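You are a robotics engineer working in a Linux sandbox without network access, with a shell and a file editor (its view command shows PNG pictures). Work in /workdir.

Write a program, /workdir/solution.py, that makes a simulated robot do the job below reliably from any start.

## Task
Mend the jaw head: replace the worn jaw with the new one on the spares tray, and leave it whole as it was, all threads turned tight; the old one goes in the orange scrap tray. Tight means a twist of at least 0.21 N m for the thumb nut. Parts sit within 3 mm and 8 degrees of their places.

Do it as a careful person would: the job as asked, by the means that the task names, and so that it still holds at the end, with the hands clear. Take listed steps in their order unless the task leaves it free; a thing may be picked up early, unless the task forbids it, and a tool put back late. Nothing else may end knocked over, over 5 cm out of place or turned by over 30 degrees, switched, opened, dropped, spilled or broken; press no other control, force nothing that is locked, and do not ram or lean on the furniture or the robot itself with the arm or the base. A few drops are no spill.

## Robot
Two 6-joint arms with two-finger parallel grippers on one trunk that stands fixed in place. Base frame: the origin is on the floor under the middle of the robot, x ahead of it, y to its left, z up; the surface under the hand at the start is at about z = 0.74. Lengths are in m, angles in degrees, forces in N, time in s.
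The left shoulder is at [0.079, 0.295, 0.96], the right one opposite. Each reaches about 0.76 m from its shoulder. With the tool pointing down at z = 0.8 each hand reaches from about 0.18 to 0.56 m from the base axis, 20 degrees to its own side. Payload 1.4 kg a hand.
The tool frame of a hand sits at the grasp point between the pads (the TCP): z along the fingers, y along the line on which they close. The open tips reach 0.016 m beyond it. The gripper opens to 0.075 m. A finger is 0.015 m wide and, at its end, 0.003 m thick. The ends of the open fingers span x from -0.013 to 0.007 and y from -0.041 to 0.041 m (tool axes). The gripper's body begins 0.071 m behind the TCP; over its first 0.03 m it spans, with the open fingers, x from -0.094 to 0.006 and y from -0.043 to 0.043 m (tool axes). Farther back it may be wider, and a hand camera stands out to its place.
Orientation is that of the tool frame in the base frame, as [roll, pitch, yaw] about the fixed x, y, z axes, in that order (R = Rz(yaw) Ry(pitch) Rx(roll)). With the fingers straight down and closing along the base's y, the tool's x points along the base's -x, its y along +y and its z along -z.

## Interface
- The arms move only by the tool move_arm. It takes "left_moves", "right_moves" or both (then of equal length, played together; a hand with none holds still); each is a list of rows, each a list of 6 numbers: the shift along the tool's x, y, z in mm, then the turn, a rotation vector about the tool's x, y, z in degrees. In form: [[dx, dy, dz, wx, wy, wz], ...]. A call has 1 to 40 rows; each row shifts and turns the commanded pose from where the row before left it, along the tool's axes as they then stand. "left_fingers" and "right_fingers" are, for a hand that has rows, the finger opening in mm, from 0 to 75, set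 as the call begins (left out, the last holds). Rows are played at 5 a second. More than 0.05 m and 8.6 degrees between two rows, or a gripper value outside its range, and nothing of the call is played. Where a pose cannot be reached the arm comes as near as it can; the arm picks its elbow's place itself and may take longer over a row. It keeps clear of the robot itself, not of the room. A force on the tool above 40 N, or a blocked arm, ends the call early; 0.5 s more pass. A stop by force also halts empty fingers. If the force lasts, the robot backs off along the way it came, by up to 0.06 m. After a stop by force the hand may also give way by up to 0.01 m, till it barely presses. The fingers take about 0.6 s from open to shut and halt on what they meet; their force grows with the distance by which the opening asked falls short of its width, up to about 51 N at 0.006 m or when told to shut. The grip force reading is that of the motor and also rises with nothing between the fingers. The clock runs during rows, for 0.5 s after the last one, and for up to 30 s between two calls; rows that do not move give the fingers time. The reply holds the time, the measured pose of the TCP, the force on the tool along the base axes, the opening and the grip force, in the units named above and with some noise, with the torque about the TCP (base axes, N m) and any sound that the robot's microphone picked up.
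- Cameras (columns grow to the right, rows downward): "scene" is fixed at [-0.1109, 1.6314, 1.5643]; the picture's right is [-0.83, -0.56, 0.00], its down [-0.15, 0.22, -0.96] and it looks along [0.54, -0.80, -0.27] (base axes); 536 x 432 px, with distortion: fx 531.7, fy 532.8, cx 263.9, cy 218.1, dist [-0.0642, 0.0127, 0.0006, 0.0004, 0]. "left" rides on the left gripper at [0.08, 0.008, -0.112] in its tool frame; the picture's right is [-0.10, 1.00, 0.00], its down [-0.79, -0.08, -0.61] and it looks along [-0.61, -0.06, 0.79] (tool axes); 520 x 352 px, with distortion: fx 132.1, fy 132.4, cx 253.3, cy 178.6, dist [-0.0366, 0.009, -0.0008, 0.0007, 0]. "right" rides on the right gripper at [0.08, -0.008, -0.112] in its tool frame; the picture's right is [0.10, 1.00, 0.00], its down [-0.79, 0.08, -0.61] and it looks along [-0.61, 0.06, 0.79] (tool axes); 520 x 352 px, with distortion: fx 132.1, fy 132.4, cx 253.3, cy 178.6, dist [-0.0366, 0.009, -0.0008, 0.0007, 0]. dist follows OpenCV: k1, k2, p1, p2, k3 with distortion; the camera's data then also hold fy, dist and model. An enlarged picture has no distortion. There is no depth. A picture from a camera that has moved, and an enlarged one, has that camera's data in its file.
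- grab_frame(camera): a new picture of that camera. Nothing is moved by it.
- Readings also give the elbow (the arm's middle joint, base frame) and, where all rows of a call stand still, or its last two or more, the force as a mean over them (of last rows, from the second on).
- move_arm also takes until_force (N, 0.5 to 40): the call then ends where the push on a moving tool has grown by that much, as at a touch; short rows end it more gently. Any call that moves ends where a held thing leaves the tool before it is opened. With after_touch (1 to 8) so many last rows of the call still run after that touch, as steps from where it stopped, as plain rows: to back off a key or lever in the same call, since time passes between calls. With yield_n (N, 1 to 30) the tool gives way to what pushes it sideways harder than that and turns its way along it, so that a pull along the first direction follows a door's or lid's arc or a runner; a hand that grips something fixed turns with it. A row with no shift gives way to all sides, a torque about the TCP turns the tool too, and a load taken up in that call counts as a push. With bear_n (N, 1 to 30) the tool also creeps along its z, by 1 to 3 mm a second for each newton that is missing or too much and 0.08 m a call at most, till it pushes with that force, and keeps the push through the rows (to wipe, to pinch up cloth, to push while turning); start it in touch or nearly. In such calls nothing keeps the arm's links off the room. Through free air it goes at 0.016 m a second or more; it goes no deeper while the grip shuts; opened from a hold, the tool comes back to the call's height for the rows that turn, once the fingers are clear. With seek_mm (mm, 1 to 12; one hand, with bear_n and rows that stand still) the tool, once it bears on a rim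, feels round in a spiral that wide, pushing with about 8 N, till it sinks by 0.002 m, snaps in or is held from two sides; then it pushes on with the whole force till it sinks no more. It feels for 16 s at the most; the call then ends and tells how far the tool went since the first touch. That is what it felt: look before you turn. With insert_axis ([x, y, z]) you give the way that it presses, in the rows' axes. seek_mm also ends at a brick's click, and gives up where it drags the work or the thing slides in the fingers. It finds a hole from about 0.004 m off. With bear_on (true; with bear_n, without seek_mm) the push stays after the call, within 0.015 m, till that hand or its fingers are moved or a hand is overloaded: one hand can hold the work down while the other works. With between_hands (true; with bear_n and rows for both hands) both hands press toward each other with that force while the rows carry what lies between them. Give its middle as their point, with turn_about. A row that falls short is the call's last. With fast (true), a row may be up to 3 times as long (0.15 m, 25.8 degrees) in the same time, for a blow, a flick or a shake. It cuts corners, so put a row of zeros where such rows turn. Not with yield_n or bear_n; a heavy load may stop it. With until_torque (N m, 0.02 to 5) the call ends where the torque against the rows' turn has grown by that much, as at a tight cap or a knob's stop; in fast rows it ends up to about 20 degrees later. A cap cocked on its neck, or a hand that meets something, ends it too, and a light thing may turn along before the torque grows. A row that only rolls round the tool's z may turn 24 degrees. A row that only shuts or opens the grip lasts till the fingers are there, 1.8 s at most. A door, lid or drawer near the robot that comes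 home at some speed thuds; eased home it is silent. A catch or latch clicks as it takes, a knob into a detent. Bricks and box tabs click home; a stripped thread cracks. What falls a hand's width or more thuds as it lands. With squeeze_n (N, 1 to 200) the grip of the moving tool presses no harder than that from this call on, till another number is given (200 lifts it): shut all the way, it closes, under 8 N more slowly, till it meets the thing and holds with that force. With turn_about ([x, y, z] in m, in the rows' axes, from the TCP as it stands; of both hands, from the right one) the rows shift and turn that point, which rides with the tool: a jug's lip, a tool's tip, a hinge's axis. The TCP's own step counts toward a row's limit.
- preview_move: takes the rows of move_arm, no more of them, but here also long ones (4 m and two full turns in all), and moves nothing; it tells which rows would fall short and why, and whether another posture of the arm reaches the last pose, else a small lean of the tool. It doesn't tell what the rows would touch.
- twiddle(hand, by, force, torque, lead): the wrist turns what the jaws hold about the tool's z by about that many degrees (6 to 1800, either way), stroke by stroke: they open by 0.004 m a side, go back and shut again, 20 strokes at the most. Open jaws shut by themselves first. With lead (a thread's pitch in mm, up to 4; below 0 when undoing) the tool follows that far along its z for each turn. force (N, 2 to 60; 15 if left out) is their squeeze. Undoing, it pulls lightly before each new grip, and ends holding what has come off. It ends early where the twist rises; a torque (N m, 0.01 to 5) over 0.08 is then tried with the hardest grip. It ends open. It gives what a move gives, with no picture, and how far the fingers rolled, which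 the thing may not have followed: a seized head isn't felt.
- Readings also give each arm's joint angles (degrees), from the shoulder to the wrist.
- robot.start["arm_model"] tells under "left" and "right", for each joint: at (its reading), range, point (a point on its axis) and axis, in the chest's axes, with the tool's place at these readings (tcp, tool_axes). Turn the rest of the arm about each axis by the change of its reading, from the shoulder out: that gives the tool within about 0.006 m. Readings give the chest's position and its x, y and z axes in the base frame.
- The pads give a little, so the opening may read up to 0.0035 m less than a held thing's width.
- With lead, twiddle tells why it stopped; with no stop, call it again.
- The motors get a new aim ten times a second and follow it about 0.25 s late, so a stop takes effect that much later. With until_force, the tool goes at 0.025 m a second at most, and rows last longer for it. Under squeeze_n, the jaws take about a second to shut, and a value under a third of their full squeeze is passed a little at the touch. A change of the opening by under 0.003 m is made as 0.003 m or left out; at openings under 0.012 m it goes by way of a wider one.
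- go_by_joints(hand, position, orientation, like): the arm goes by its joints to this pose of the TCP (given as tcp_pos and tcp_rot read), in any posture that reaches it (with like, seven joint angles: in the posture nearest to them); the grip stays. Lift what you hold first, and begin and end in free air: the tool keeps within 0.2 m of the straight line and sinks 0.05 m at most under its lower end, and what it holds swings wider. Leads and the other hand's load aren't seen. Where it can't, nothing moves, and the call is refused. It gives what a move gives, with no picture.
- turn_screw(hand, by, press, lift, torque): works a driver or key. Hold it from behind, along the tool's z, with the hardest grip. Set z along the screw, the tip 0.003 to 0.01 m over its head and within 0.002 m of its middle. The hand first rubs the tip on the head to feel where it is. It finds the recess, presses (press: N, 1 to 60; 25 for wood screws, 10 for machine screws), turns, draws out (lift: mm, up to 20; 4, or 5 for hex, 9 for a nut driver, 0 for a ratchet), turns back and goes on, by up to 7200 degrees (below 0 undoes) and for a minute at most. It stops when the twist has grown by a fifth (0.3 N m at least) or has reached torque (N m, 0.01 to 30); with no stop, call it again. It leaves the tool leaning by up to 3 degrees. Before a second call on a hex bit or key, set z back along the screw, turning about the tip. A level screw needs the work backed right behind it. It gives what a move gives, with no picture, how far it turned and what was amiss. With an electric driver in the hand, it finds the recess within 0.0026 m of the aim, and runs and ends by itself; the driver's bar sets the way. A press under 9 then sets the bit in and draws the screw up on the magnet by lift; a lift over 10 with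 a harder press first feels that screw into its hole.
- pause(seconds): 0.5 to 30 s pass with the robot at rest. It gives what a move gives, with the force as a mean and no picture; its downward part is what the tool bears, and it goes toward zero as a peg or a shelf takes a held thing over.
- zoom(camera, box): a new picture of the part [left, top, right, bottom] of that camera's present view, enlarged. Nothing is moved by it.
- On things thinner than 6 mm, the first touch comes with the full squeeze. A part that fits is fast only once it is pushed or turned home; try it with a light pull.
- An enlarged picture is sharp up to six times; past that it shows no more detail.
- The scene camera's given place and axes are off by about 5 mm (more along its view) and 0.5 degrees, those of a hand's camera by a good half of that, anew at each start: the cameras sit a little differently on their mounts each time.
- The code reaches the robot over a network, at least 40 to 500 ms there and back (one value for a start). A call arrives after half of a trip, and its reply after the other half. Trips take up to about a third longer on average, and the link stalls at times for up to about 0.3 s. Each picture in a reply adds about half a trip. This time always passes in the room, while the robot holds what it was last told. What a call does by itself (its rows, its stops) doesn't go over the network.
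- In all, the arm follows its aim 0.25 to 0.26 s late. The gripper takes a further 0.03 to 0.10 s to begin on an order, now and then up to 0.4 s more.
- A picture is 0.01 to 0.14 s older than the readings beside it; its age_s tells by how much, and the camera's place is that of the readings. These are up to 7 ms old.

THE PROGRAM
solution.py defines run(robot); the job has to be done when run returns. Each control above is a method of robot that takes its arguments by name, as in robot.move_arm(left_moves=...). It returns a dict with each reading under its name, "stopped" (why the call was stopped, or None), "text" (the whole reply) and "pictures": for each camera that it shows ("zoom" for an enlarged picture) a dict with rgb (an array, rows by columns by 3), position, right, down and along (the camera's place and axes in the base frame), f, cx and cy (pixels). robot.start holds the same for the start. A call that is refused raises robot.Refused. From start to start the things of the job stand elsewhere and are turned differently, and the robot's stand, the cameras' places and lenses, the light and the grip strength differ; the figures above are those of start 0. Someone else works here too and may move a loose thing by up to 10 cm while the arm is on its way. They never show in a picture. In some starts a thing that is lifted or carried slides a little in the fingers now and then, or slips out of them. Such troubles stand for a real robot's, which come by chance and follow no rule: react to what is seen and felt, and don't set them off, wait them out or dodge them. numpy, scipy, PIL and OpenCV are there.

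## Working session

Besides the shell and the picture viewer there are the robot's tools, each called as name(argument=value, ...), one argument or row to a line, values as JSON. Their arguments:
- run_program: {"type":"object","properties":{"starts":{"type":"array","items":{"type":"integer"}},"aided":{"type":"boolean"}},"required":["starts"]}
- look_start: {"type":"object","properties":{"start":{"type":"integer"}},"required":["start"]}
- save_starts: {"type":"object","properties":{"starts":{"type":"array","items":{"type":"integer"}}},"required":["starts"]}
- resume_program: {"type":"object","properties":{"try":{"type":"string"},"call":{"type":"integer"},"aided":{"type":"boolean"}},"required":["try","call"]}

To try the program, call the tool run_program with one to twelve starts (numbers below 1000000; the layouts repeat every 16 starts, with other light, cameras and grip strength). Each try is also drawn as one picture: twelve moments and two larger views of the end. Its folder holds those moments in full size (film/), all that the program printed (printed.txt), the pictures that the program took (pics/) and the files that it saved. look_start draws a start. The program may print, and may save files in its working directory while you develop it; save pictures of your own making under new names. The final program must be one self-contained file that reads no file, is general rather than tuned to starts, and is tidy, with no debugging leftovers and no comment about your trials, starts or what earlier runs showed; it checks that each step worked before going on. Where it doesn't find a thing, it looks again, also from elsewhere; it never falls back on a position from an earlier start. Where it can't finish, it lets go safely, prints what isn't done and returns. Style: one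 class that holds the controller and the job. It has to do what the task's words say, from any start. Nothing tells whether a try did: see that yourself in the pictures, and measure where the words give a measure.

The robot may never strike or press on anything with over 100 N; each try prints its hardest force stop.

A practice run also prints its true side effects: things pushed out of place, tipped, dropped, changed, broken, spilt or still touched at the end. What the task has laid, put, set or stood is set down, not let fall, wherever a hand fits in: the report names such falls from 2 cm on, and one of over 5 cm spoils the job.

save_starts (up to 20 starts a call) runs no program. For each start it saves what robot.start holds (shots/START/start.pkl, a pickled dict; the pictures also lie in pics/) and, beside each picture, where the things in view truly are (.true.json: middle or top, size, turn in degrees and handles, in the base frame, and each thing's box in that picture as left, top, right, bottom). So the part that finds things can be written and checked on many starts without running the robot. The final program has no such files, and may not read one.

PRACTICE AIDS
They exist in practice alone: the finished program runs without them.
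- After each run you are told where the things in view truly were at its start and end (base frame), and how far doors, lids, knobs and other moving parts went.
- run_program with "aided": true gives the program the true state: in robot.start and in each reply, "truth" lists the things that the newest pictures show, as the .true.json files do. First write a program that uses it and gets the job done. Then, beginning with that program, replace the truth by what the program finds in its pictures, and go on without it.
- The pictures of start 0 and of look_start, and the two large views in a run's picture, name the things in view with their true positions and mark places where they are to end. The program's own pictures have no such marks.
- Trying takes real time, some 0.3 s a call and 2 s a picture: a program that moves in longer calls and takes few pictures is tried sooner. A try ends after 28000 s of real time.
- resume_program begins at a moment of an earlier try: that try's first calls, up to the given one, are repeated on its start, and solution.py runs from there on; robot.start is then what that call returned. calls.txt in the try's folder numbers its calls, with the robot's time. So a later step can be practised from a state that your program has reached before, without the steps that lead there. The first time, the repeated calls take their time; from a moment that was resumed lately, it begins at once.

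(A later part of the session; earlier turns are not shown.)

```bash
cd /workdir && sed -n 1,520p dev/job.py
```

```text
from parts import *

SIDES = ('left', 'right')
STIFFNESS = np.array([80.0, 80, 80, 10, 10, 10])
WIGGLE = np.array([0.8, 0.7, -0.9, 1.5, 1.5, 1.5])
STROKES = ((10, 85), (15, 72), (20, 60), (25, 55), (28, 48), (32, 40))
TILTS = (20, 12, 28, 4, 36, 43)
ODD_TILTS = (-10, -25, -45, 51, -135, 141, -70, 110, -60, 120, -85, 95, -100, 80, -115, 65)
AIM_SHIFTS = ((0, 0), (-1.8, 0), (0, 0), (1.8, 0), (-1, 1.5), (-1, -1.5), (-3.5, 0))
ELBOW_RANGE = (22, 140)
MAP_HALF, MAP_CELL = 450, 5
TRAVEL_HEIGHT = 135
NUT_OPENING = 42
HARD_GRIP, LIGHT_GRIP = 100, 30
THREAD_LENGTH = 7.5
TIGHT, TWIST_AIMED = 0.21, 0.34


class JawHeadJob:
    """Mends the jaw head. Poses are 4 x 4 matrices in mm, in the head's own frame unless they say otherwise."""

    def __init__(self, robot):
        self.robot = robot
        self.reading = robot.start
        self.head = frame([0, 0, 740])
        self.arms = [self.make_arm(side) for side in SIDES]
        self.worker = self.active = self.worn = None
        self.sightings = []
        self.bare = np.zeros((2 * MAP_HALF // MAP_CELL + 1,) * 2, bool)
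        self.parts = []
        self.jaws = [self.add_part(f'jaw {k + 1}', 'jaw', jaw_seat(angle)) for k, angle in enumerate(POCKETS)]
        self.ring = self.add_part('cam ring', 'ring', frame([0, 0, 56]))
        self.bridge = self.add_part('funnel bridge', 'bridge', frame([0, 0, 65]))
        self.nuts = [self.add_part(f'thumb nut {k + 1}', 'nut', frame([0, y, 73])) for k, y in enumerate(STUDS)]
        self.new = self.add_part('new jaw', 'jaw')
        self.spares = self.make_tray('spares tray', 'green', 135, 117, 16)
        self.scrap = self.make_tray('scrap tray', 'orange', 146, 116, 30)

    def add_part(self, name, kind, seat=None):
        part = SimpleNamespace(name=name, kind=kind, seat=seat, pose=seat, seated=seat is not None, lost=seat is None,
                               dropped=False, box=box_of(KINDS[kind]['shape']), **KINDS[kind])
        self.parts.append(part)
        return part

    def make_tray(self, name, colour, length, width, height):
        box = np.array([[-length / 2, -width / 2, 0], [length / 2, width / 2, height]])
        rim = shape([loop(rect(*box[:, 0] + [d, -d], *box[:, 1] + [d, -d]), height) for d in (1, 6)])
        return SimpleNamespace(name=name, colour=colour, box=box, shape=rim, pose=None, whole=False, area=2500.0)

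    def make_arm(self, side):
        model, used = self.robot.start['arm_model'][side], [0, 1, 3, 4, 5, 6]
        chest = frame(np.array(self.reading['chest position']) * 1000, R=np.array(self.reading['chest axes']).T)
        axes = np.array(model['axis'])[used] @ chest[:3, :3].T
        tcp = chest @ frame(np.array(model['tcp']) * 1000, R=np.array(model['tool_axes']).T)
        arm = SimpleNamespace(side=side, rest=np.array(model['at'])[used], limits=np.array(model['range'], float)[used] + [1, -1],
                              points=apply(chest, np.array(model['point'])[used] * 1000),
                              axes=axes / np.linalg.norm(axes, axis=1)[:, None],
                              tcp=frame(tcp[:3, 3], R=Rotation.from_matrix(tcp[:3, :3]).as_matrix()),
                              offsets=np.zeros(6), fix=np.zeros(6), sag=np.zeros(6), shut=False, held=None, grip=None, load=0.0,
                              finger_shots=[], measured=False)
        arm.limits[2] = ELBOW_RANGE
        arm.command = self.read_pose(arm)
        arm.q = self.read_joints(arm)
        arm.lens = dict(self.robot.start['pictures'][side])
        arm.mount = arm.given_mount = inv(camera_pose(arm.lens)) @ arm.command
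        return arm

    # ------------------------------------------------------------ readings

    def read_pose(self, arm):
        R = Rotation.from_euler('xyz', self.reading[arm.side + '_tcp_rot'], degrees=True).as_matrix()
        return frame(np.array(self.reading[arm.side + '_tcp_pos']) * 1000, R=R)

    def read_joints(self, arm):
        return inverse(arm, self.read_pose(arm), np.array(self.reading[arm.side + '_joint angles'])[[0, 1, 3, 4, 5, 6]])[0]

    def gap(self, arm):
        return self.reading[arm.side + '_finger_gap'] * 1000

    def torque(self, arm):
        """The torque on the tool about the vertical (N m); a nut that resists tightening makes it positive."""
        return self.reading[arm.side + '_ft_torque'][2]

    def modelled(self, arm, q):
        return inv(self.head) @ forward(arm, q + arm.offsets)[0]

    def tool(self, arm):
        """Where the tool truly is, as far as the readings and the last look tell."""
        return nudged(self.modelled(arm, self.read_joints(arm)), arm.fix)

    def droop(self, arm, q):
        """How far the soft joints give under the weight in the hand (degrees)."""
        if not arm.load:
            return np.zeros(6)
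        T, J = forward(arm, q)
        force = np.array([0, 0, -arm.load])
        moment = np.cross(T[:3, :3] @ apply(arm.grip, arm.held.middle), force)
        return np.degrees((np.degrees(J[:3].T @ force) + J[3:].T @ moment) / 1000 / STIFFNESS)

    def aim(self, arm):
        """Where the tool should come to rest with its present command."""
        return nudged(self.modelled(arm, arm.q + self.droop(arm, arm.q)), arm.fix + arm.sag)

    def lag(self, arm):
        return difference(self.tool(arm), self.aim(arm))

    def camera(self, arm):
        return self.tool(arm) @ inv(arm.mount)

    def azimuth(self, arm, point):
        d = np.asarray(point)[:3] - apply(inv(self.head), arm.points[0])
        return np.degrees(np.arctan2(d[1], d[0]))

    def span(self, arm, point):
        return np.linalg.norm((np.asarray(point)[:3] - apply(inv(self.head), arm.points[0]))[:2])

    def place_of(self, part):
        return next((self.tool(arm) @ arm.grip for arm in self.arms if arm.held is part), part.pose)

    # ------------------------------------------------------------ moving

    def solve(self, arm, T, near=None):
        """Motor angles that bring the tool to T, and the room left to the joints' limits."""
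        if near is None:
            swing = wrap(self.azimuth(arm, T[:3, 3]) + heading(self.head))
            roll = wrap(bearing(T) + heading(self.head) - swing)
            near = np.array([swing * arm.axes[0, 2], 25, 70, 60, 90, roll * np.sign(arm.axes[5, 2])])
        give = arm.offsets + self.droop(arm, near)
        q, miss = inverse(arm, self.head @ nudged(T, -arm.fix - arm.sag), near + give, *(arm.limits.T + give))
        q = q - arm.offsets - self.droop(arm, q)
        return q, -miss if miss else min((q - arm.limits[:, 0]).min(), (arm.limits[:, 1] - q).min())

    def play(self, arm, path, fingers=None, **options):
        """Sends the arm through a list of motor angles; tells whether it got to their end.

        The rows are rounded as the robot rounds them, or its command would drift away from the one kept here."""
        if fingers is not None:
            options[arm.side + '_fingers'], arm.shut = float(fingers), fingers == 0
        for start in range(0, len(path), 40):
            rows, pose = [], arm.command
            for q in np.clip(path[start:start + 40], *(arm.limits.T + [[-0.5], [0.5]])):
                step = twist(inv(pose) @ forward(arm, q)[0])
                rows.append([*step[:3].round(1).tolist(), *step[3:].round(2).tolist()])
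                pose = pose @ untwist(rows[-1])
            self.reading = self.robot.move_arm(**{arm.side + '_moves': rows}, **options)
            stopped = self.reading['stopped'] or 'out of reach' in self.reading['text']
            arm.command, arm.q = (self.read_pose(arm), self.read_joints(arm)) if stopped else (pose, q)
            self.noted(arm)
            if arm.held is not None and self.gap(arm) < width_in(arm.held, inv(arm.grip)) - 5:
                part = self.let_go(arm)
                part.dropped = True
                raise self.lose(part, 'slipped out of the fingers')
            if stopped and ('until_torque' in options or 'until_force' in options):
                return False
            if stopped:
                raise RuntimeError(f'the {arm.side} arm was stopped on its way')
        return True

    def lose(self, part, how):
        part.lost, part.seated = True, False
        return RuntimeError(f'the {part.name} {how}')

    def line(self, arm, poses, speed=30.0, spin=7.5):
        """Motor angles along straight lines through the poses; the wrist turns the way that stays within its range."""
        path, q, A = [], arm.q, self.aim(arm)
        for B in poses:
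            out = [self.azimuth(arm, T[:3, 3]) for T in (A, B)]
            swing = wrap(bearing(B) - out[1]) - wrap(bearing(A) - out[0]) + wrap(out[1] - out[0])
            rest = difference(frame(yaw=-swing) @ B, A)[3:]
            shift = B[:3, 3] - A[:3, 3]
            n = int(np.ceil(max(np.linalg.norm(shift) / speed, np.hypot(swing, np.linalg.norm(rest)) / spin, 1e-3)))
            for s in np.arange(1, n + 1) / n:
                R = frame(yaw=s * swing) @ turn(s * rest) @ A
                q, room = self.solve(arm, frame(A[:3, 3] + s * shift, R=R[:3, :3]), q)
                if room < -30:
                    raise RuntimeError(f'the {arm.side} arm does not reach far enough')
                path.append(q)
            A = B
        return path

    def move(self, arm, *poses, settle=False, speed=30.0, fingers=None, **options):
        """A settled move ends with a dying wiggle, which leaves every joint in the middle of its friction and play."""
        path = self.line(arm, poses, speed)
        path.append(path[-1])
        if settle:
            path += [path[-1] + WIGGLE * size * (-1) ** k for k, size in enumerate(np.linspace(1.5, 0.2, 16))] + [path[-1]] * 2
        arrived = self.play(arm, path, fingers, **options)
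        if settle:
            lag = self.lag(arm)
            arm.sag = arm.sag + lag * (0.8 if np.linalg.norm(lag[:3]) > 4.5 else 0.4)
        return arrived

    def set_fingers(self, arm, opening, rows=4, **options):
        self.play(arm, [arm.q] * rows, opening, **options)

    def in_base(self, arm, x, y, z, yaw, tilt):
        """A pose given in the base frame, with y and yaw counted toward the arm's own side."""
        out = 1 if arm.side == 'left' else -1
        return inv(self.head) @ pointing([x, out * y, z], out * yaw, tilt)

    def call_up(self, arm):
        """Makes this arm the one at work: the other makes way, and an arm that has not worked yet is measured."""
        if self.active is not arm:
            if self.active is not None:
                self.park(self.active)
            self.active = arm
        if not arm.measured:
            self.study_head(arm)

    def aloft(self, T):
        """The pose lifted until the fingers clear the head and the hand clears the robot's body."""
        return raised(T, max(0, TRAVEL_HEIGHT - T[2, 3], TRAVEL_HEIGHT + 60 - apply(T, HAND_BALLS[0][0])[2]))

    def travel(self, arm, goal, **options):
        """Up to a safe height, across and down."""
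        start = self.aim(arm)
        ends = [self.aloft(T) for T in (start, goal)]
        near = np.linalg.norm((goal - start)[:2, 3]) < 15 and abs(wrap(bearing(goal) - bearing(start))) < 10
        self.move(arm, *([] if near else ends), goal, speed=30.0 if arm.held is None else 15.0, **options)

    def park(self, arm):
        self.travel(arm, self.in_base(arm, 290, 400, 960, 10, 20))

    # ------------------------------------------------------------ looking

    def snap(self, arm, points, least=44.0):
        """An enlarged picture that takes in the points."""
        P = apply(inv(self.camera(arm)), points)
        uv = pixels(arm.lens, P[P[:, 2] > 15] if (P[:, 2] > 15).any() else np.array([[0, 0, 1.0]]))
        size = np.array(arm.lens['rgb'].shape[1::-1], float)
        low, high = np.clip(uv.min(0), 0, size), np.clip(uv.max(0), 0, size)
        half = size / size[0] * np.clip(((high - low + 6) / 2 * size[0] / size).max(), least, size[0] / 2)
        middle = np.clip((low + high) / 2, half, size - half)
        box = [int(round(v)) for v in (*(middle - half), *(middle + half))]
        return self.robot.zoom(camera=arm.side, box=box)['pictures']['zoom']

    def wide(self, arm):
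        return self.robot.grab_frame(camera=arm.side)['pictures'][arm.side]

    def hand_in_view(self, arm):
        return moved_solids(gripper_solids(round(self.gap(arm), 1)), arm.mount)

    def blockers(self, arm, part=None):
        """The solids, in the camera's frame, that may hide the part, or else the head."""
        view = inv(self.camera(arm))
        solids = self.hand_in_view(arm)
        if part is not None:
            solids += moved_solids(BASE['solids'], view)
        for other in self.parts:
            if other is not part and not other.lost and (part is not None or not other.seated):
                solids += moved_solids(other.shape['solids'], view @ self.place_of(other))
        return solids

    def head_shape(self):
        return merge((BASE, np.eye(4)), *[(p.shape, p.pose) for p in self.parts if p.seated and not p.lost])

    def fits(self, pic, view, s, guesses, blockers, radius, step, keep=4, colour=None, **options):
        """The fits that start from the search's likeliest poses, the best first: pose (world), share, count."""
        reach = float(np.clip(1.2 * step * pic['f'] / max(40, (view @ guesses[0])[2, 3]), 3, 12))
        likeliest = search(pic, view, s, guesses, lattice(radius, step), step, blockers, keep, colour)
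        found = [refine([(pic, s)], view @ T, blockers, reach, **options) for T in likeliest]
        found = sorted(found, key=lambda f: -f[1] * f[2] / (f[2] + 15))
        return [(inv(view) @ T, share, count) for T, share, count in found] or [(guesses[0], 0.0, 0)]

    def look_at_head(self, arm, doubt=0.0, note=False):
        """Measures where the tool truly is from a picture of the head, and gives that picture."""
        s = self.head_shape()
        pic = self.snap(arm, prism_corners(rect(-62, 78, -100, 100), 0, 90))
        view, blockers = inv(self.camera(arm)), self.blockers(arm)
        T, share, count = refine([(pic, s)], view, blockers, 7)
        if share < 0.75 or doubt:
            guesses = [frame([0, 0, z], yaw) for z in (-9, 0, 9) for yaw in (-4, 0, 4)]
            found, *quality = self.fits(pic, view, s, guesses, blockers, max(doubt, 16), 4)[0]
            if quality[0] > share:
                T, (share, count) = view @ found, quality
        self.log('head', arm.side, round(share, 2), count, twist(inv(view) @ T))
        self.show('head', pic, T, s, blockers)
        if share < 0.66 or count < 100:
            return None
        q = self.read_joints(arm)
        if note:
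            self.sightings.append((arm, q, inv(T)))
            self.calibrate()
        arm.fix = difference(inv(T) @ arm.mount, self.modelled(arm, q))
        return pic

    def look_at_fingers(self, arm):
        """Measures how the camera sits on the hand."""
        gap = self.gap(arm)
        pic = self.snap(arm, apply(self.tool(arm), [[6, y * (gap / 2 + 14), z] for y in (-1, 1) for z in (26, -42)]))
        arm.finger_shots.append((pic, finger_shape(gap)))
        starts = [arm.mount] + [arm.given_mount @ frame(d) for d in ([3, 0, -4], [-3, 0, 4], [3, 0, 2], [-3, 0, -2], [0, 3, 0], [0, -3, 0])]
        fits = [refine(arm.finger_shots, T, reach=12, give=(3, 3, 4, .3, .3, .3), anchor=arm.given_mount) for T in starts]
        arm.mount, share, _ = max(fits, key=lambda f: f[1])
        self.log('fingers', arm.side, round(share, 2), twist(inv(arm.given_mount) @ arm.mount))
        return share

    def close_up(self, arm, part, pose, margin):
        return self.snap(arm, np.vstack([points_of(part, pose) + d for d in margin * np.vstack([np.eye(3), -np.eye(3)])]))

    def leeway(self, pose, give=(8, 8, 5, 1, 1, 8)):
        """How far a part that lies level may be off (mm, degrees), in its own axes."""
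        return np.sqrt(np.square(np.reshape(give, (2, 3))) @ np.square(pose[:3, :3])).ravel()

    def measure(self, arm, part, give=None):
        """Fits the part's pose in a close picture; tells whether it was found about where it was expected."""
        held = arm.held is part
        view, blockers, guess = inv(self.camera(arm)), self.blockers(arm, part), self.place_of(part)
        give = np.array(give, float) if give else np.full(6, 5.0) if held else self.leeway(guess)
        pic = self.close_up(arm, part, guess, 8)
        T, share, count = refine([(pic, part.shape)], view @ guess, blockers, 10, give)
        if share < 0.8:
            swings = [self.tool(arm)[:3, 1] * a for a in (-24, -16, -8, 8, 16, 24)] if held else []
            swings += [(0, 0, a) for a in (-8, 0, 8)]
            guesses = [raised(tipped(guess, apply(guess, part.pad), s), z) for s in swings for z in (-8, -4, 0, 4, 8)]
            found, *quality = self.fits(pic, view, part.shape, guesses, blockers, min(14, 2 * give[0]), 2, give=give)[0]
            if quality[0] > share + 0.03:
                T, (share, count) = view @ found, quality
        self.log('measure', part.name, round(share, 2), count, twist(inv(view @ guess) @ T), 'at', twist(inv(view) @ T))
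        self.show(part.name, pic, T, part.shape, blockers)
        if share < 0.64 or count < 20:
            return False
        part.pose = inv(view) @ T
        if held:
            arm.grip = inv(arm.mount) @ T
        return True

    def calibrate(self):
        """Fits the head's place and the joints' offsets to all sightings of the head."""
        def misfit(x):
            head = frame(x[:3], x[3])
            rows = [x[4:] / 2.0, [(x[2] - 740) / 5.0]]
            for arm, q, camera in self.sightings:
                offsets = x[4 + 6 * SIDES.index(arm.side):][:6]
                rows.append(difference(head @ camera @ arm.mount, forward(arm, q + offsets)[0]) / [1, 1, 1, .2, .2, .2])
            return np.concatenate(rows)

        x = least_squares(misfit, np.r_[self.head[:3, 3], heading(self.head), self.arms[0].offsets, self.arms[1].offsets], method='lm').x
        self.head = frame(x[:3], x[3])
        for k, arm in enumerate(self.arms):
            arm.offsets, arm.fix = x[4 + 6 * k:10 + 6 * k], np.zeros(6)
        self.log('calib', x, np.abs(misfit(x)[13:]).max())

    # ------------------------------------------------------------ getting to know the bench

    def find_head(self):
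        """Looks over the table for the red base plate and checks each red patch against the head's shape."""
        s = self.head_shape()
        for y, yaw in ((230, -10), (330, 15), (160, -35)):
            for arm in self.arms:
                self.move(arm, self.in_base(arm, 330, y, 990, yaw, 22))
            patches_seen = []
            for arm in self.arms:
                for pose, _, area in patches(self.wide(arm), self.camera(arm), 'red', [450, 0], 520, [20], 5, 45):
                    if 3000 < area < 40000 and self.span(arm, pose[:3, 3]) < 620:
                        patches_seen.append((self.span(arm, pose[:3, 3]), arm, pose[:3, 3]))
            for _, arm, p in sorted(patches_seen, key=lambda f: f[0])[:3]:
                pic = self.snap(arm, prism_corners(rect(-135, 135, -135, 135), 0, 60) + [p[0], p[1], 0])
                view, blockers = inv(self.camera(arm)), self.blockers(arm)
                rough = self.fits(pic, view, s, [frame([p[0], p[1], 0], a) for a in range(0, 360, 6)], blockers, 54, 6)[0]
                guesses = [frame([*rough[0][:2, 3], z], heading(rough[0]) + a) for z in (-20, -10, 0, 10, 20) for a in (-3, 0, 3)]
                found, share, count = max(rough, self.fits(pic, view, s, guesses, blockers, 28, 4)[0], key=lambda f: f[1])
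                self.log('find', arm.side, p, share, count, twist(found))
                self.show('find', pic, view @ found, s, blockers)
                if share > 0.66 and count > 150:
                    self.sightings.append((arm, self.read_joints(arm), inv(view @ found)))
                    self.head = self.head @ frame([*found[:2, 3], 0], heading(found))
                    self.calibrate()
                    return
        raise RuntimeError('the jaw head was not found')

    def study_head(self, arm):
        """Looks at the head from several sides, which gives the errors of this arm and of its camera."""
        reach, out = self.span(arm, np.zeros(3)), self.azimuth(arm, np.zeros(3))
        if reach < 530:
            stands = [(-40, 0, 190, 0, 20), (0, 10, 160, 50, 20), (0, -10, 160, -50, 20), (-90, 0, 150, 0, 15)]
        else:
            stands = [(430 - reach, 0, 220, 0, 20), (470 - reach, -50, 170, 20, 28), (440 - reach, 60, 170, -25, 22)]
        seen, share, arm.finger_shots = 0, 0.0, []
        for k, (x, y, z, yaw, tilt) in enumerate(stands):
            self.travel(arm, frame(yaw=out) @ pointing([x, y, z], yaw, tilt), settle=True, fingers=(60, 30, 45, 75)[k])
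            share = self.look_at_fingers(arm)
            if self.look_at_head(arm, doubt=0 if seen else 40, note=True) is not None:
                seen += 1
                self.scan(arm)
        if seen < 2 or share < 0.5:
            raise RuntimeError(f'the {arm.side} hand could not be measured against the head')
        self.sightings = [s for s in self.sightings if s[0] is not arm] + [s for s in self.sightings if s[0] is arm][-seen:]
        self.calibrate()
        arm.measured = True

    def scan(self, arm):
        """Notes where the table is bare, and where the trays stand, by their colours."""
        pic, camera = self.wide(arm), self.camera(arm)
        mask, seen, grid = plan_view(pic, camera, plain(pic), (0, 0), MAP_HALF, MAP_CELL, 0)
        mask = (mask > 0.9) & seen & (np.linalg.norm(grid - camera[:3, 3], axis=-1) < 2.2 * camera[2, 3])
        mask[mask] = ~hidden(apply(inv(camera), grid[mask]), np.zeros(3), self.hand_in_view(arm))
        labels = cv2.connectedComponents(mask.astype(np.uint8), connectivity=4)[1]
        beside_head = labels[mask & (box_distance(grid, np.eye(4), HEAD_BOX) < 60)]
        if len(beside_head):
            self.bare |= labels == np.bincount(beside_head).argmax()
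        for tray in (self.spares, self.scrap):
            for pose, sides, area in patches(pic, camera, tray.colour, (0, 0), MAP_HALF + 120, [1, tray.box[1, 2] - 1], 3, 24):
                whole = np.abs(sides - 2 * tray.box[1, :2]).max() < 9 and area > 6000
                if min(self.span(a, pose[:3, 3]) for a in self.arms) < 750 and (whole or not tray.whole and tray.area < area < 20000):
                    tray.pose, tray.whole, tray.area = pose, whole, area
                    self.log('patch', tray.name, twist(pose), sides, whole)
        self.show('scan', pic, inv(camera), BASE, [])

    def survey(self):
        if self.worker is None:
            self.find_head()
            self.worker, self.active = sorted(self.arms, key=lambda arm: self.span(arm, np.zeros(3)))
        self.call_up(self.worker)
        for tray in (self.spares, self.scrap):
            if not tray.whole:
                self.find_tray(tray)

    def nearest_arm(self, point):
        arm = min(self.arms, key=lambda arm: self.span(arm, point) - 100 * (arm is self.active))
        self.call_up(arm)
        return arm

    def find_tray(self, tray):
        """Looks for a tray where it was last seen, and else all over the table."""
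        places = [] if tray.pose is None else [tray.pose[:3, 3]]
        tray.whole, tray.area = False, 2500.0
        for place in places + [apply(inv(self.head), [480, y, 740]) for y in (-150, -400, 150, 400)] + places:
            arm = self.nearest_arm(place)
            for stand in self.stands_over(arm, place)[:3 if tray.pose is not None else 1]:
                self.travel(arm, stand, fingers=75)
                self.scan(arm)
                if tray.whole:
                    return
        raise RuntimeError(f'the {tray.name} was not found')

    def find_new_jaw(self):
        self.find_tray(self.spares)
        self.new.pose = raised(self.spares.pose, TRAY_FLOOR)
        self.find(self.new)

    def stands_over(self, arm, middle):
        """Poses from which the camera has the table round this point in view; none lies behind the head, where the leaflet stands."""
        span, out = self.span(arm, middle), self.azimuth(arm, middle)
        level_with_head = span + (10 - middle[0]) / max(np.cos(np.radians(out)), 0.1)
        ahead, tilt = np.clip(min(span - 40, level_with_head), 260, 470) - span, np.interp(span, [220, 500], [0, 24])
        poses = [frame([*middle[:2], 0], out) @ pointing([ahead + x, y, z], yaw, tilt)
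                 for x, y, z, yaw in ((0, 0, 165, 0), (0, -40, 165, 30), (0, 40, 165, -30), (-50, 0, 230, 0))]
        return [T for T in poses if self.solve(arm, T)[1] > 3 and self.clear_of_body(T)]

    def find(self, part):
        """Searches for a loose part from several sides of its last known place, then ever farther from it."""
        last = part.pose[:3, 3] * [1, 1, 0]
        places = [last + d for d in sorted(lattice(400, 170), key=np.linalg.norm)]
        places = [p for p in places[1:] if apply(self.head, p)[0] > 160 and min(self.span(arm, p) for arm in self.arms) < 620]
        near = [p for p in places if np.linalg.norm(p - last) < 250]
        for place, views in [(last, slice(0, 2)), *[(p, slice(0, 1)) for p in near], (last, slice(2, 4)), *[(p, slice(1, 2)) for p in places]]:
            arm = self.nearest_arm(place)
            for stand in self.stands_over(arm, place)[views]:
                self.travel(arm, stand, settle=True, fingers=75)
                self.scan(arm)
                eye = self.camera(arm)[:3, 3]
                for fits in self.sightings_of(arm, part, place):
                    pose = self.confirm(arm, part, fits, eye)
                    if pose is not None:
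                        return self.note_found(part, pose)
        raise RuntimeError(f'the {part.name} was not found')

    def sightings_of(self, arm, part, place):
        """The things near the place that may be the part, the likeliest first, each as a list of fits."""
        found = []
        for rough in self.spot(arm, part, place):
            found.append(self.make_out(arm, part, rough))
            if found[-1] and found[-1][0][1] > 0.9:
                break
        return sorted(filter(None, found), key=lambda fits: -merit(fits[0]))[:2]

    def spot(self, arm, part, place):
        """The likeliest poses of a part that lies in any way near the place, on the table or on the head."""
        middles = place + lattice(125, 50)
        pic = self.snap(arm, np.vstack([p + prism_corners(ngon(0, 0, 36 + part.box[1, 1], 4), 0, 40) for p in middles]))
        on_head = middles[box_distance(middles, np.eye(4), HEAD_BOX) < 10]
        view, rough = inv(self.camera(arm)), []
        for points in [middles] + [on_head + [0, 0, z] for z in (20, 55, 75) if len(on_head)]:
            guesses = [frame(p) @ T for p in points for poses in lies(part) for T in poses]
            rough += self.fits(pic, view, part.shape, guesses, self.hand_in_view(arm), 36, 3, 8, part.colour, give=(8, 8, 8, 3, 3, 3))
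        eye = self.camera(arm)[:3, 3]

        def sight_line(thing, pose):
            return unit(apply(pose, thing.middle) - eye)

        taken = [sight_line(p, p.pose) for p in self.parts if p.kind == part.kind and p is not part and not p.lost]
        poses = []
        for pose, share, count in sorted(rough, key=lambda f: -f[1] * f[2] / (f[2] + 15)):
            if share > 0.55 and all(np.linalg.norm(sight_line(part, pose) - line) > 0.05 for line in taken):
                taken.append(sight_line(part, pose))
                poses.append(pose)
                self.log('rough', round(share, 2), count, twist(pose))
        self.show('search ' + part.name, pic, view @ (poses or [part.pose])[0], part.shape, self.hand_in_view(arm))
        return poses[:4]

    def make_out(self, arm, part, rough):
        """The fits that a close picture allows for a part seen about at the rough pose, the best first."""
        pic, view, blockers = self.close_up(arm, part, rough, 10 + part.box[1, 1] / 3), inv(self.camera(arm)), self.blockers(arm, part)
        middle, level = apply(rough, part.middle), points_of(part, rough)[:, 2].min()
        line = self.camera(arm)[:3, 3] - middle
        found = []
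        for poses in lies(part):
            height = apply(poses[0], part.middle)[2]
            feet = [middle + line * (level + z + height - middle[2]) / line[2] - [0, 0, height] for z in (-8, 0, 8)]
            guesses = [frame(p) @ T for p in feet for T in poses]
            found.append(max(self.fits(pic, view, part.shape, guesses, blockers, 12, 2, give=self.leeway(poses[0])), key=merit))

        def sound(candidates):
            kept = []
            for pose, share, count in sorted(candidates, key=merit, reverse=True):
                if share > 0.7 and not any(alike(part, pose, f[0]) for f in kept) and self.is_plausible(part, pose, pic, view, blockers, share):
                    kept.append((pose, share, count))
            return kept
```

```bash
cd /workdir && sed -n 520,860p dev/job.py
```

```text
        fits = sound(found)
        if not fits or fits[0][1] < 0.9:
            fits = sound(fits + [(T, share - 0.04, count) for T, share, count in self.leaning_fits(arm, pic, part, middle)])
        self.log('found', part.name, [(round(f[1], 2), f[2], apply(f[0], part.middle).round(), round(lean(f[0]))) for f in fits[:4]], 'level', [(round(f[1], 2), f[2]) for f in found[:len(part.falls) + 1]])
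        self.show('found ' + part.name, pic, view @ max(fits or found, key=merit)[0], part.shape, blockers)
        return fits[:4]

    def leaning_fits(self, arm, pic, part, middle):
        """Fits of a part that may lean in any way and lie at any height on the line of sight through middle."""
        view, blockers, line = inv(self.camera(arm)), self.blockers(arm, part), self.camera(arm)[:3, 3] - middle
        size = np.linalg.norm(part.shape['edges'][:, :3] - part.middle, axis=1).max()
        slides = [line * (z - middle[2]) / line[2] for z in range(8, 120, 17)]
        slides = np.array(slides[:3] + [d for d in slides[3:] if box_distance(middle + d, np.eye(4), HEAD_BOX) < size])
        small = shrunk(pic, min(1.0, 45 * np.linalg.norm(line) / size / pic['f']))
        shifts, guesses = (lattice(size / 2, size / 10)[:, None] + slides).reshape(-1, 3), [frame(middle) @ T for T in attitudes(part)]
        poses = [view @ T for T in search(small, view, part.shape, guesses, shifts, size / 10, self.hand_in_view(arm), 100, part.colour)]

        def refined(picture, starts, reach):
            return sorted([refine([(picture, part.shape)], T, blockers, reach, np.full(6, 10)) for T in starts], key=merit, reverse=True)

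        fits = refined(pic, [f[0] for f in refined(small, poses, 5)[:10]], 7)
        fits += refined(pic, [T for f in fits[:1] for T in lookalikes(part, f[0])], 7)
        return [(inv(view) @ T, share, count) for T, share, count in fits]

    def confirm(self, arm, part, fits, eye):
        """The pose, of those fitted from eye, that a picture from another side bears out best; None if it bears out none."""
        middle = apply(fits[0][0], part.middle)
        stands = sorted(self.stands_over(arm, middle), key=lambda T: unit((T @ inv(arm.mount))[:3, 3] - middle) @ unit(eye - middle))
        for stand in stands[:2]:
            self.travel(arm, stand, settle=True, fingers=75)
            pic, view, blockers = self.close_up(arm, part, fits[0][0], 16), inv(self.camera(arm)), self.blockers(arm, part)
            guesses = [[frame(unit(eye - middle) * d) @ f[0] for d in (-8, -4, 0, 4, 8)] for f in fits]
            checks = [max(self.fits(pic, view, part.shape, g, blockers, 4, 2, give=(6, 6, 6, 2, 2, 2)), key=merit) for g in guesses]
            first, (pose, share, count) = max(zip(fits, checks), key=lambda pair: merit(pair[0]) + merit(pair[1]))
            self.log('confirm', [(round(f[1], 2), f[2]) for f in checks], twist(pose))
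            self.show('confirm ' + part.name, pic, view @ pose, part.shape, blockers)
            if share > 0.7 and share + first[1] > 1.55 and self.is_plausible(part, pose, pic, view, blockers, share):
                return pose
        return None

    def is_plausible(self, part, pose, pic, view, blockers, share):
        """Whether a fitted pose is mostly in view, takes up nothing else's room and shows the part's colour."""
        seen = seen_edges(pic, view @ pose, part.shape, blockers)[:, :3]
        core = apply(view @ pose, 0.5 * seen + 0.5 * np.array(part.middle))
        others = [s for p in self.parts if p is not part and p.kind == part.kind and not p.lost
                  for s in moved_solids(p.shape['solids'], view @ self.place_of(p))]
        if len(seen) < max(40, 0.55 * len(seen_edges(pic, view @ pose, part.shape))) or any_within(core, others):
            return False
        if part.colour is None or share > 0.88:
            return True
        inner = pixels(pic, apply(view @ pose, 0.8 * seen + 0.2 * np.array(part.middle)))
        return sample(colours(pic)[part.colour].astype(np.float32), inner[None]).mean() > 0.2

    def note_found(self, part, pose):
        swing = heading(pose) - heading(part.pose)
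        part.pose, part.lost = pose @ frame(yaw=wrap(swing, part.period) - swing if lean(pose) < 45 else 0), False
        off = pose[:3, 3] - part.seat[:3, 3] if part.kind == 'nut' else np.inf * np.ones(3)
        part.seated = np.linalg.norm(off[:2]) < 7 and abs(off[2]) < 14 and lean(pose) < 12

    def stands_over_jaws(self):
        return [frame(yaw=self.azimuth(self.worker, np.zeros(3))) @ pointing([20, 0, 135], yaw, 20) for yaw in (0, 40, -40)]

    def tell_worn_jaw(self):
        """The worn jaw is the one whose top is much darker and less yellow than those of the others."""
        arm, dullness = self.worker, []
        self.call_up(arm)
        top = np.array([[x, y, 36.2] for x in (-11, -8, -5, -2, 10, 13) for y in (-6, -3, 0, 3, 6)], float)
        for stand in self.stands_over_jaws():
            self.travel(arm, stand, settle=True, fingers=75)
            pic = self.look_at_head(arm)
            if pic is None:
                continue
            shine = []
            for jaw in self.jaws:
                P = apply(inv(self.camera(arm)) @ jaw.seat, top)
                P = P[~hidden(P, np.zeros(3), self.blockers(arm, jaw))]
                shine.append(np.median(sample(tones(pic), pixels(pic, P)[None])[0] @ [1, 0, 1.5]) if len(P) > 8 else np.nan)
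            dullness.append(np.nanmedian(shine) - np.array(shine))
            mean = np.nan_to_num(np.nanmean(dullness, axis=0))
            self.log('darkness', dullness[-1])
            if len(dullness) > 1 and np.diff(np.sort(mean))[-1] > 0.2:
                self.worn = self.jaws[int(mean.argmax())]
                self.worn.name, self.worn.colour, self.new.seat = 'worn jaw', None, self.worn.seat
                return
        raise RuntimeError('the worn jaw could not be told from the others')

    # ------------------------------------------------------------ planning

    def things_but(self, part):
        return [t for t in (self.spares, self.scrap, *self.parts) if t is not part and t.pose is not None]

    def clear_of_body(self, T):
        """Whether the hand keeps well off the robot's own body, which stands before the table up to chest height."""
        for middle, radius in HAND_BALLS:
            x, _, z = apply(self.head @ T, middle)
            if np.hypot(max(0, x - BODY_FRONT), max(0, z - BODY_TOP)) < radius + 16:
                return False
        return True

    def play_for_fingers(self, part, pose, grasp):
        """How much wider than the part the fingers can open round it without the hand touching anything; 0 if it always would."""
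        points = np.vstack([BASE['edges'][:, :3]] + [points_of(t, t.pose) for t in self.things_but(part)])
        points = np.vstack([apply(inv(raised(pose @ grasp, z)), points) for z in (0, 15, 30, 50)])
        points = points[(np.abs(points[:, :2]).max(1) < 110) & (points[:, 2] < 18)]
        return next((play for play in (18, 13, 8) if not any_within(points, gripper_solids(width_in(part, grasp) + play) + [CAMERA_HOUSING])), 0)

    def room(self, arm, part, pose, grasp):
        """Degrees left to the joints' limits at and above a grasp; less in a tight place, and below 0 where the hand does not fit."""
        T = pose @ grasp
        roll = wrap(bearing(T) - self.azimuth(arm, T[:3, 3]))
        if T[2, 2] > -0.64 or abs(T[2, 1]) > 0.6 or abs(roll) > 125 or self.span(arm, T[:3, 3]) > 680:
            return -90.0
        if (T @ inv(arm.mount))[2, 3] < 28 or apply(T, [-94, 0, -71])[2] < 8 or not self.clear_of_body(T):
            return -90.0
        room = {18: 90, 13: 10, 8: 5, 0: -90}[self.play_for_fingers(part, pose, grasp)]
        for z in (-5, max(40, TRAVEL_HEIGHT - 25 - T[2, 3])):
            room = room if room < 0 else min(room, self.solve(arm, raised(T, z))[1])
        return room

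    def ways(self, part, arms, odd=False):
        """The ways (arm, the tool's pose in the part's frame) of holding the part, the handiest first.

        The odd ones serve for a part that has fallen over or lies in a tight place."""
        up = part.pose[2, :3] if odd else np.zeros(3)
        floor = (part.shape['edges'][:, :3] @ up).min()
        return [(arm, frame(pad + up * max(0, 10 + floor - pad @ up)) @ turn([roll, 0, 0]) @ pointing([0, 0, 0], yaw, tilt))
                for pad, roll, yaws in ((part.pad, 0, part.yaws), *part.holds * odd)
                for tilt in TILTS + ODD_TILTS * odd for yaw in yaws for arm in arms]

    def taking(self, arm, part, grasp, least):
        """The grasp, if it has this much room where the part lies; a nut may be taken from any side."""
        def awkwardness(twin):
            T = part.pose @ twin
            return abs(wrap(bearing(T) - self.azimuth(arm, T[:3, 3]))) + 300 * abs(T[2, 1])

        twins = [frame(yaw=a) @ grasp for a in range(0, 360, 10 if part.kind == 'nut' else 360)]
        return next((twin for twin in sorted(twins, key=awkwardness) if self.room(arm, part, part.pose, twin) > least), None)

    def free_spots(self, part, cost, turns):
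        """Poses on the bare table that keep clear of everything else, place by place in the order of their cost."""
        ticks = np.arange(-MAP_HALF, MAP_HALF + 1, MAP_CELL)
        grid = np.stack(np.broadcast_arrays(ticks[:, None], ticks[None, :], 0.0), -1)
        space = cv2.distanceTransform(np.pad(self.bare, 1).astype(np.uint8), cv2.DIST_L2, 5)[1:-1, 1:-1] * MAP_CELL + 12
        boxes = [(np.eye(4), HEAD_BOX)] + [(t.pose, t.box) for t in self.things_but(part)]
        space = np.min([space, *[box_distance(grid, *box) for box in boxes]], axis=0)
        usable = (space > 35) & (apply(self.head, grid)[..., 0] > 280)

        def cramped(p):
            return 1.5 * max(0, 350 - apply(self.head, p)[0])

        def clear(pose, margin):
            cells = np.rint((points_of(part, pose)[::3, :2] + MAP_HALF) / MAP_CELL).astype(int)
            return space[tuple(np.clip(cells, 0, len(ticks) - 1).T)].min() > margin

        places = grid[::3, ::3][usable[::3, ::3]]
        choices = [(cost(p) + cramped(p) + extra, margin, p) for p in places for margin, extra in ((42, 0), (28, 70))]
        for _, margin, p in sorted(choices, key=lambda c: c[0]):
            poses = [frame(p) @ T for T in turns if clear(frame(p) @ T, margin)]
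            if poses:
                yield poses

    def plan(self, part, goals, ways):
        """The next carry that brings the part nearer to one of the goals: arm, grasp, pose, and whether that is a goal."""
        for least in (12, 8, 4):
            ends = []
            for arm, grasp in ways:
                goal = next((g for g in goals if self.room(arm, part, g, grasp) > least), None)
                if goal is not None:
                    ends.append((arm, grasp))
                    taking = self.taking(arm, part, grasp, least) if lean(part.pose) < 45 else None
                    if taking is not None:
                        return arm, taking, goal, True
            for carry in self.relays(part, ends[0], least) if ends else ():
                return *carry, False
        raise self.lose(part, 'cannot be carried from where it lies')

    def relays(self, part, end, least):
        """Carries (arm, grasp, pose) to the bare table after which the way end can take the part.

        A part that has fallen over is stood up by quarter turns about the line on which the fingers close."""
        def quarters(grasp):
            return round(lean(laid(part, grasp)) / 90)

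        ways = sorted(self.ways(part, sorted(self.arms, key=lambda arm: arm is not self.active), odd=True), key=lambda w: quarters(w[1]))
        takings = ((arm, grasp, self.taking(arm, part, grasp, least)) for arm, grasp in ways)
        for arm, grasp, taking in islice((t for t in takings if t[2] is not None), 4):
            nexts = [w for w in ways if w[0] is arm and quarters(w[1]) == quarters(grasp) - 1] or [end]
            arms, down = (arm, nexts[0][0]), laid(part, grasp)
            spots = self.free_spots(part, lambda p: max(abs(self.span(a, p) - 340) for a in arms) + 0.1 * np.linalg.norm(p - part.pose[:3, 3]),
                                    [frame(yaw=a) @ down for a in range(0, 360, 10)])
            for poses in islice(spots, 40):
                rooms = [self.room(arm, part, T, grasp) for T in poses]
                rooms = [room if room < least else min(room, max(self.room(a, part, levelled(T, part.middle), g) for a, g in nexts))
                         for room, T in zip(rooms, poses)]
                if max(rooms) > least:
                    yield arm, taking, poses[int(np.argmax(rooms))]

    def spot_aside(self, arm, part):
        """A free place for the held part, nearby and out of the other arm's way."""
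        other, here, grasp = next(a for a in self.arms if a is not arm), self.place_of(part)[:3, 3] * [1, 1, 0], inv(arm.grip)
        down = laid(part, grasp)
        turns = [frame(yaw=bearing(self.tool(arm)) - bearing(down @ grasp) + a) @ down for a in sorted(range(-150, 181, 30), key=abs)]

        def cost(p):
            return np.linalg.norm(p - here) + max(0, self.span(arm, p) - 470) + part.box[1, 1] / 60 * max(0, 600 - self.span(other, p))

        for poses in self.free_spots(part, cost, turns):
            for pose in poses:
                if self.room(arm, part, pose, grasp) > 16:
                    return pose
        raise RuntimeError(f'there is no room to lay the {part.name} down')

    # ------------------------------------------------------------ handling parts

    def close_on(self, arm, part, squeeze=HARD_GRIP):
        """Shuts the fingers; tells whether they hold the part as they should."""
        grasp = inv(part.pose) @ self.tool(arm)
        self.set_fingers(arm, 0, 6, squeeze_n=squeeze)
        if abs(self.gap(arm) - width_in(part, grasp) + 0.4) > 2.0:
            self.state(arm, 'BAD GRIP')
            self.set_fingers(arm, width_in(part, grasp) + 14)
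            return False
        if part.kind == 'nut':
            part.pose = part.pose @ frame(yaw=bearing(grasp))
        arm.held, arm.grip = part, inv(self.tool(arm)) @ part.pose
        return True

    def let_go(self, arm):
        part, part.pose = arm.held, self.place_of(arm.held)
        arm.held, arm.load = None, 0.0
        return part

    def sight(self, arm, part):
        return self.look_at_head(arm) is not None if part.seated else self.measure(arm, part)

    def take(self, arm, part, grasp):
        """Picks the part up; grasp is the tool's pose in the part's frame."""
        self.call_up(arm)
        goal = part.pose @ grasp
        opening = width_in(part, grasp) + max(8, self.play_for_fingers(part, part.pose, grasp))
        self.travel(arm, raised(goal, max(30, 72 - goal[2, 3])), settle=True, fingers=opening)
        for attempt in range(5):
            if not self.sight(arm, part):
                raise self.lose(part, 'is not where it was')
            off = difference(self.tool(arm), part.pose @ grasp)
            if np.linalg.norm(off[:3]) < 1.0 + 0.5 * attempt and np.linalg.norm(off[3:]) < 2.0:
                break
            self.move(arm, part.pose @ grasp, settle=True, speed=12)
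        self.state(arm, 'round')
        if not self.close_on(arm, part):
            raise RuntimeError(f'the fingers did not get hold of the {part.name}')
        start = self.tool(arm)
        arm.load, part.seated = part.weight, False
        self.move(arm, start, raised(start, part.entry + 10), speed=3)
        self.state(arm, 'lifted')

    def set_down(self, arm, pose):
        """Sets the held part down on whatever lies at the pose's height, and lifts the hand clear."""
        part = arm.held
        self.travel(arm, raised(pose, 25) @ inv(arm.grip), settle=True)
        self.measure(arm, part)
        goal = pose @ inv(arm.grip)
        self.move(arm, raised(goal, 8), raised(goal, -4), speed=4)
        arm.load = 0.0
        for depth in (8, 14, 20, 26):
            self.move(arm, raised(goal, -depth), speed=4)
            self.state(arm, 'down')
            if self.lag(arm)[2] > 5:
                break
        if self.lag(arm)[2] <= 5 or self.place_of(part)[2, 3] > pose[2, 3] + 9:
            arm.load = part.weight
            for x, y in np.rint((points_of(part, pose)[:, :2] + MAP_HALF) / MAP_CELL).astype(int):
                self.bare[x - 2:x + 3, y - 2:y + 3] = False
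            raise RuntimeError(f'the {part.name} does not come to stand there')
        self.release(arm)
        part.pose, part.dropped = levelled(part.pose, part.middle), False
        if lean(pose) > 2 or not self.measure(arm, part):
            part.lost = True
            self.find(part)

    def release(self, arm):
        self.move(arm, raised(self.tool(arm), -1))
        opening = self.gap(arm) + 16
        self.let_go(arm)
        self.set_fingers(arm, opening)
        self.move(arm, raised(self.aim(arm), 32), speed=8, settle=True)

    def pick_for(self, part, goals, ways):
        """Takes the part for its next carry toward one of the goals; gives the arm, the pose and whether that is a goal."""
        if part.lost:
            self.find(part)
        arm, grasp, pose, last = self.plan(part, goals, ways)
        self.log('plan', part.name, arm.side, bearing(grasp), tilt_of(grasp), twist(pose), last)
        self.take(arm, part, grasp)
        return arm, pose, last

    def fetch(self, part, goals, ways):
        """Takes the part so that it can be carried to one of the goals, changing hands or grip on the table if need be."""
        for _ in range(7):
            arm, pose, last = self.pick_for(part, goals, ways)
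            if last:
                return arm, pose
            self.set_down(arm, pose)
        raise RuntimeError(f'the {part.name} could not be brought within reach')

    def homing(self, part):
        """The goal of a part on the head, and the ways of holding it for that."""
        if part.kind != 'nut':
            return [part.seat], self.ways(part, [self.worker])
        out, tilt, half = self.stroke_plan(part)
        return [raised(part.seat, THREAD_LENGTH) @ frame(yaw=out + half)], [(self.worker, pointing(part.pad, 0, tilt))]

    def line_up(self, arm, pose):
        """Holds the part at the pose, by looking at it and at the head in turn."""
        part = arm.held
        for attempt in range(12):
            self.move(arm, pose @ inv(arm.grip), settle=True, speed=8)
            fix = arm.fix
            if self.look_at_head(arm) is None or not self.measure(arm, part):
                continue
            if attempt:
                arm.sag = arm.sag - 0.5 * (arm.fix - fix)
            off = difference(part.pose, pose)
            self.log('line up', off)
            if np.linalg.norm(off[:2]) < 0.6 + 0.2 * attempt and abs(off[2]) < 3 and np.abs(off[3:]).max() < 0.6 + 0.2 * attempt:
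                return
        raise RuntimeError(f'the {part.name} cannot be lined up')

    def presses(self, arm, pose, height):
        """Lines the held part up over the pose and presses it down with a little shaking, again and again, each time aimed differently."""
        self.travel(arm, raised(pose, height + 12) @ inv(arm.grip), settle=True)
        self.look_at_head(arm)
        self.measure(arm, arm.held)
        for ahead, aside in AIM_SHIFTS:
            goal = frame(apply(frame(yaw=bearing(pose @ inv(arm.grip))), [ahead, aside, 0])) @ pose
            self.line_up(arm, raised(goal, height))
            path = self.line(arm, [raised(goal, -10) @ inv(arm.grip)], speed=1.0)
            self.play(arm, [q + WIGGLE * 0.6 * (-1) ** k for k, q in enumerate(path + [path[-1]] * 4)] + [path[-1]] * 2)
            self.state(arm, 'pressed')
            yield
```

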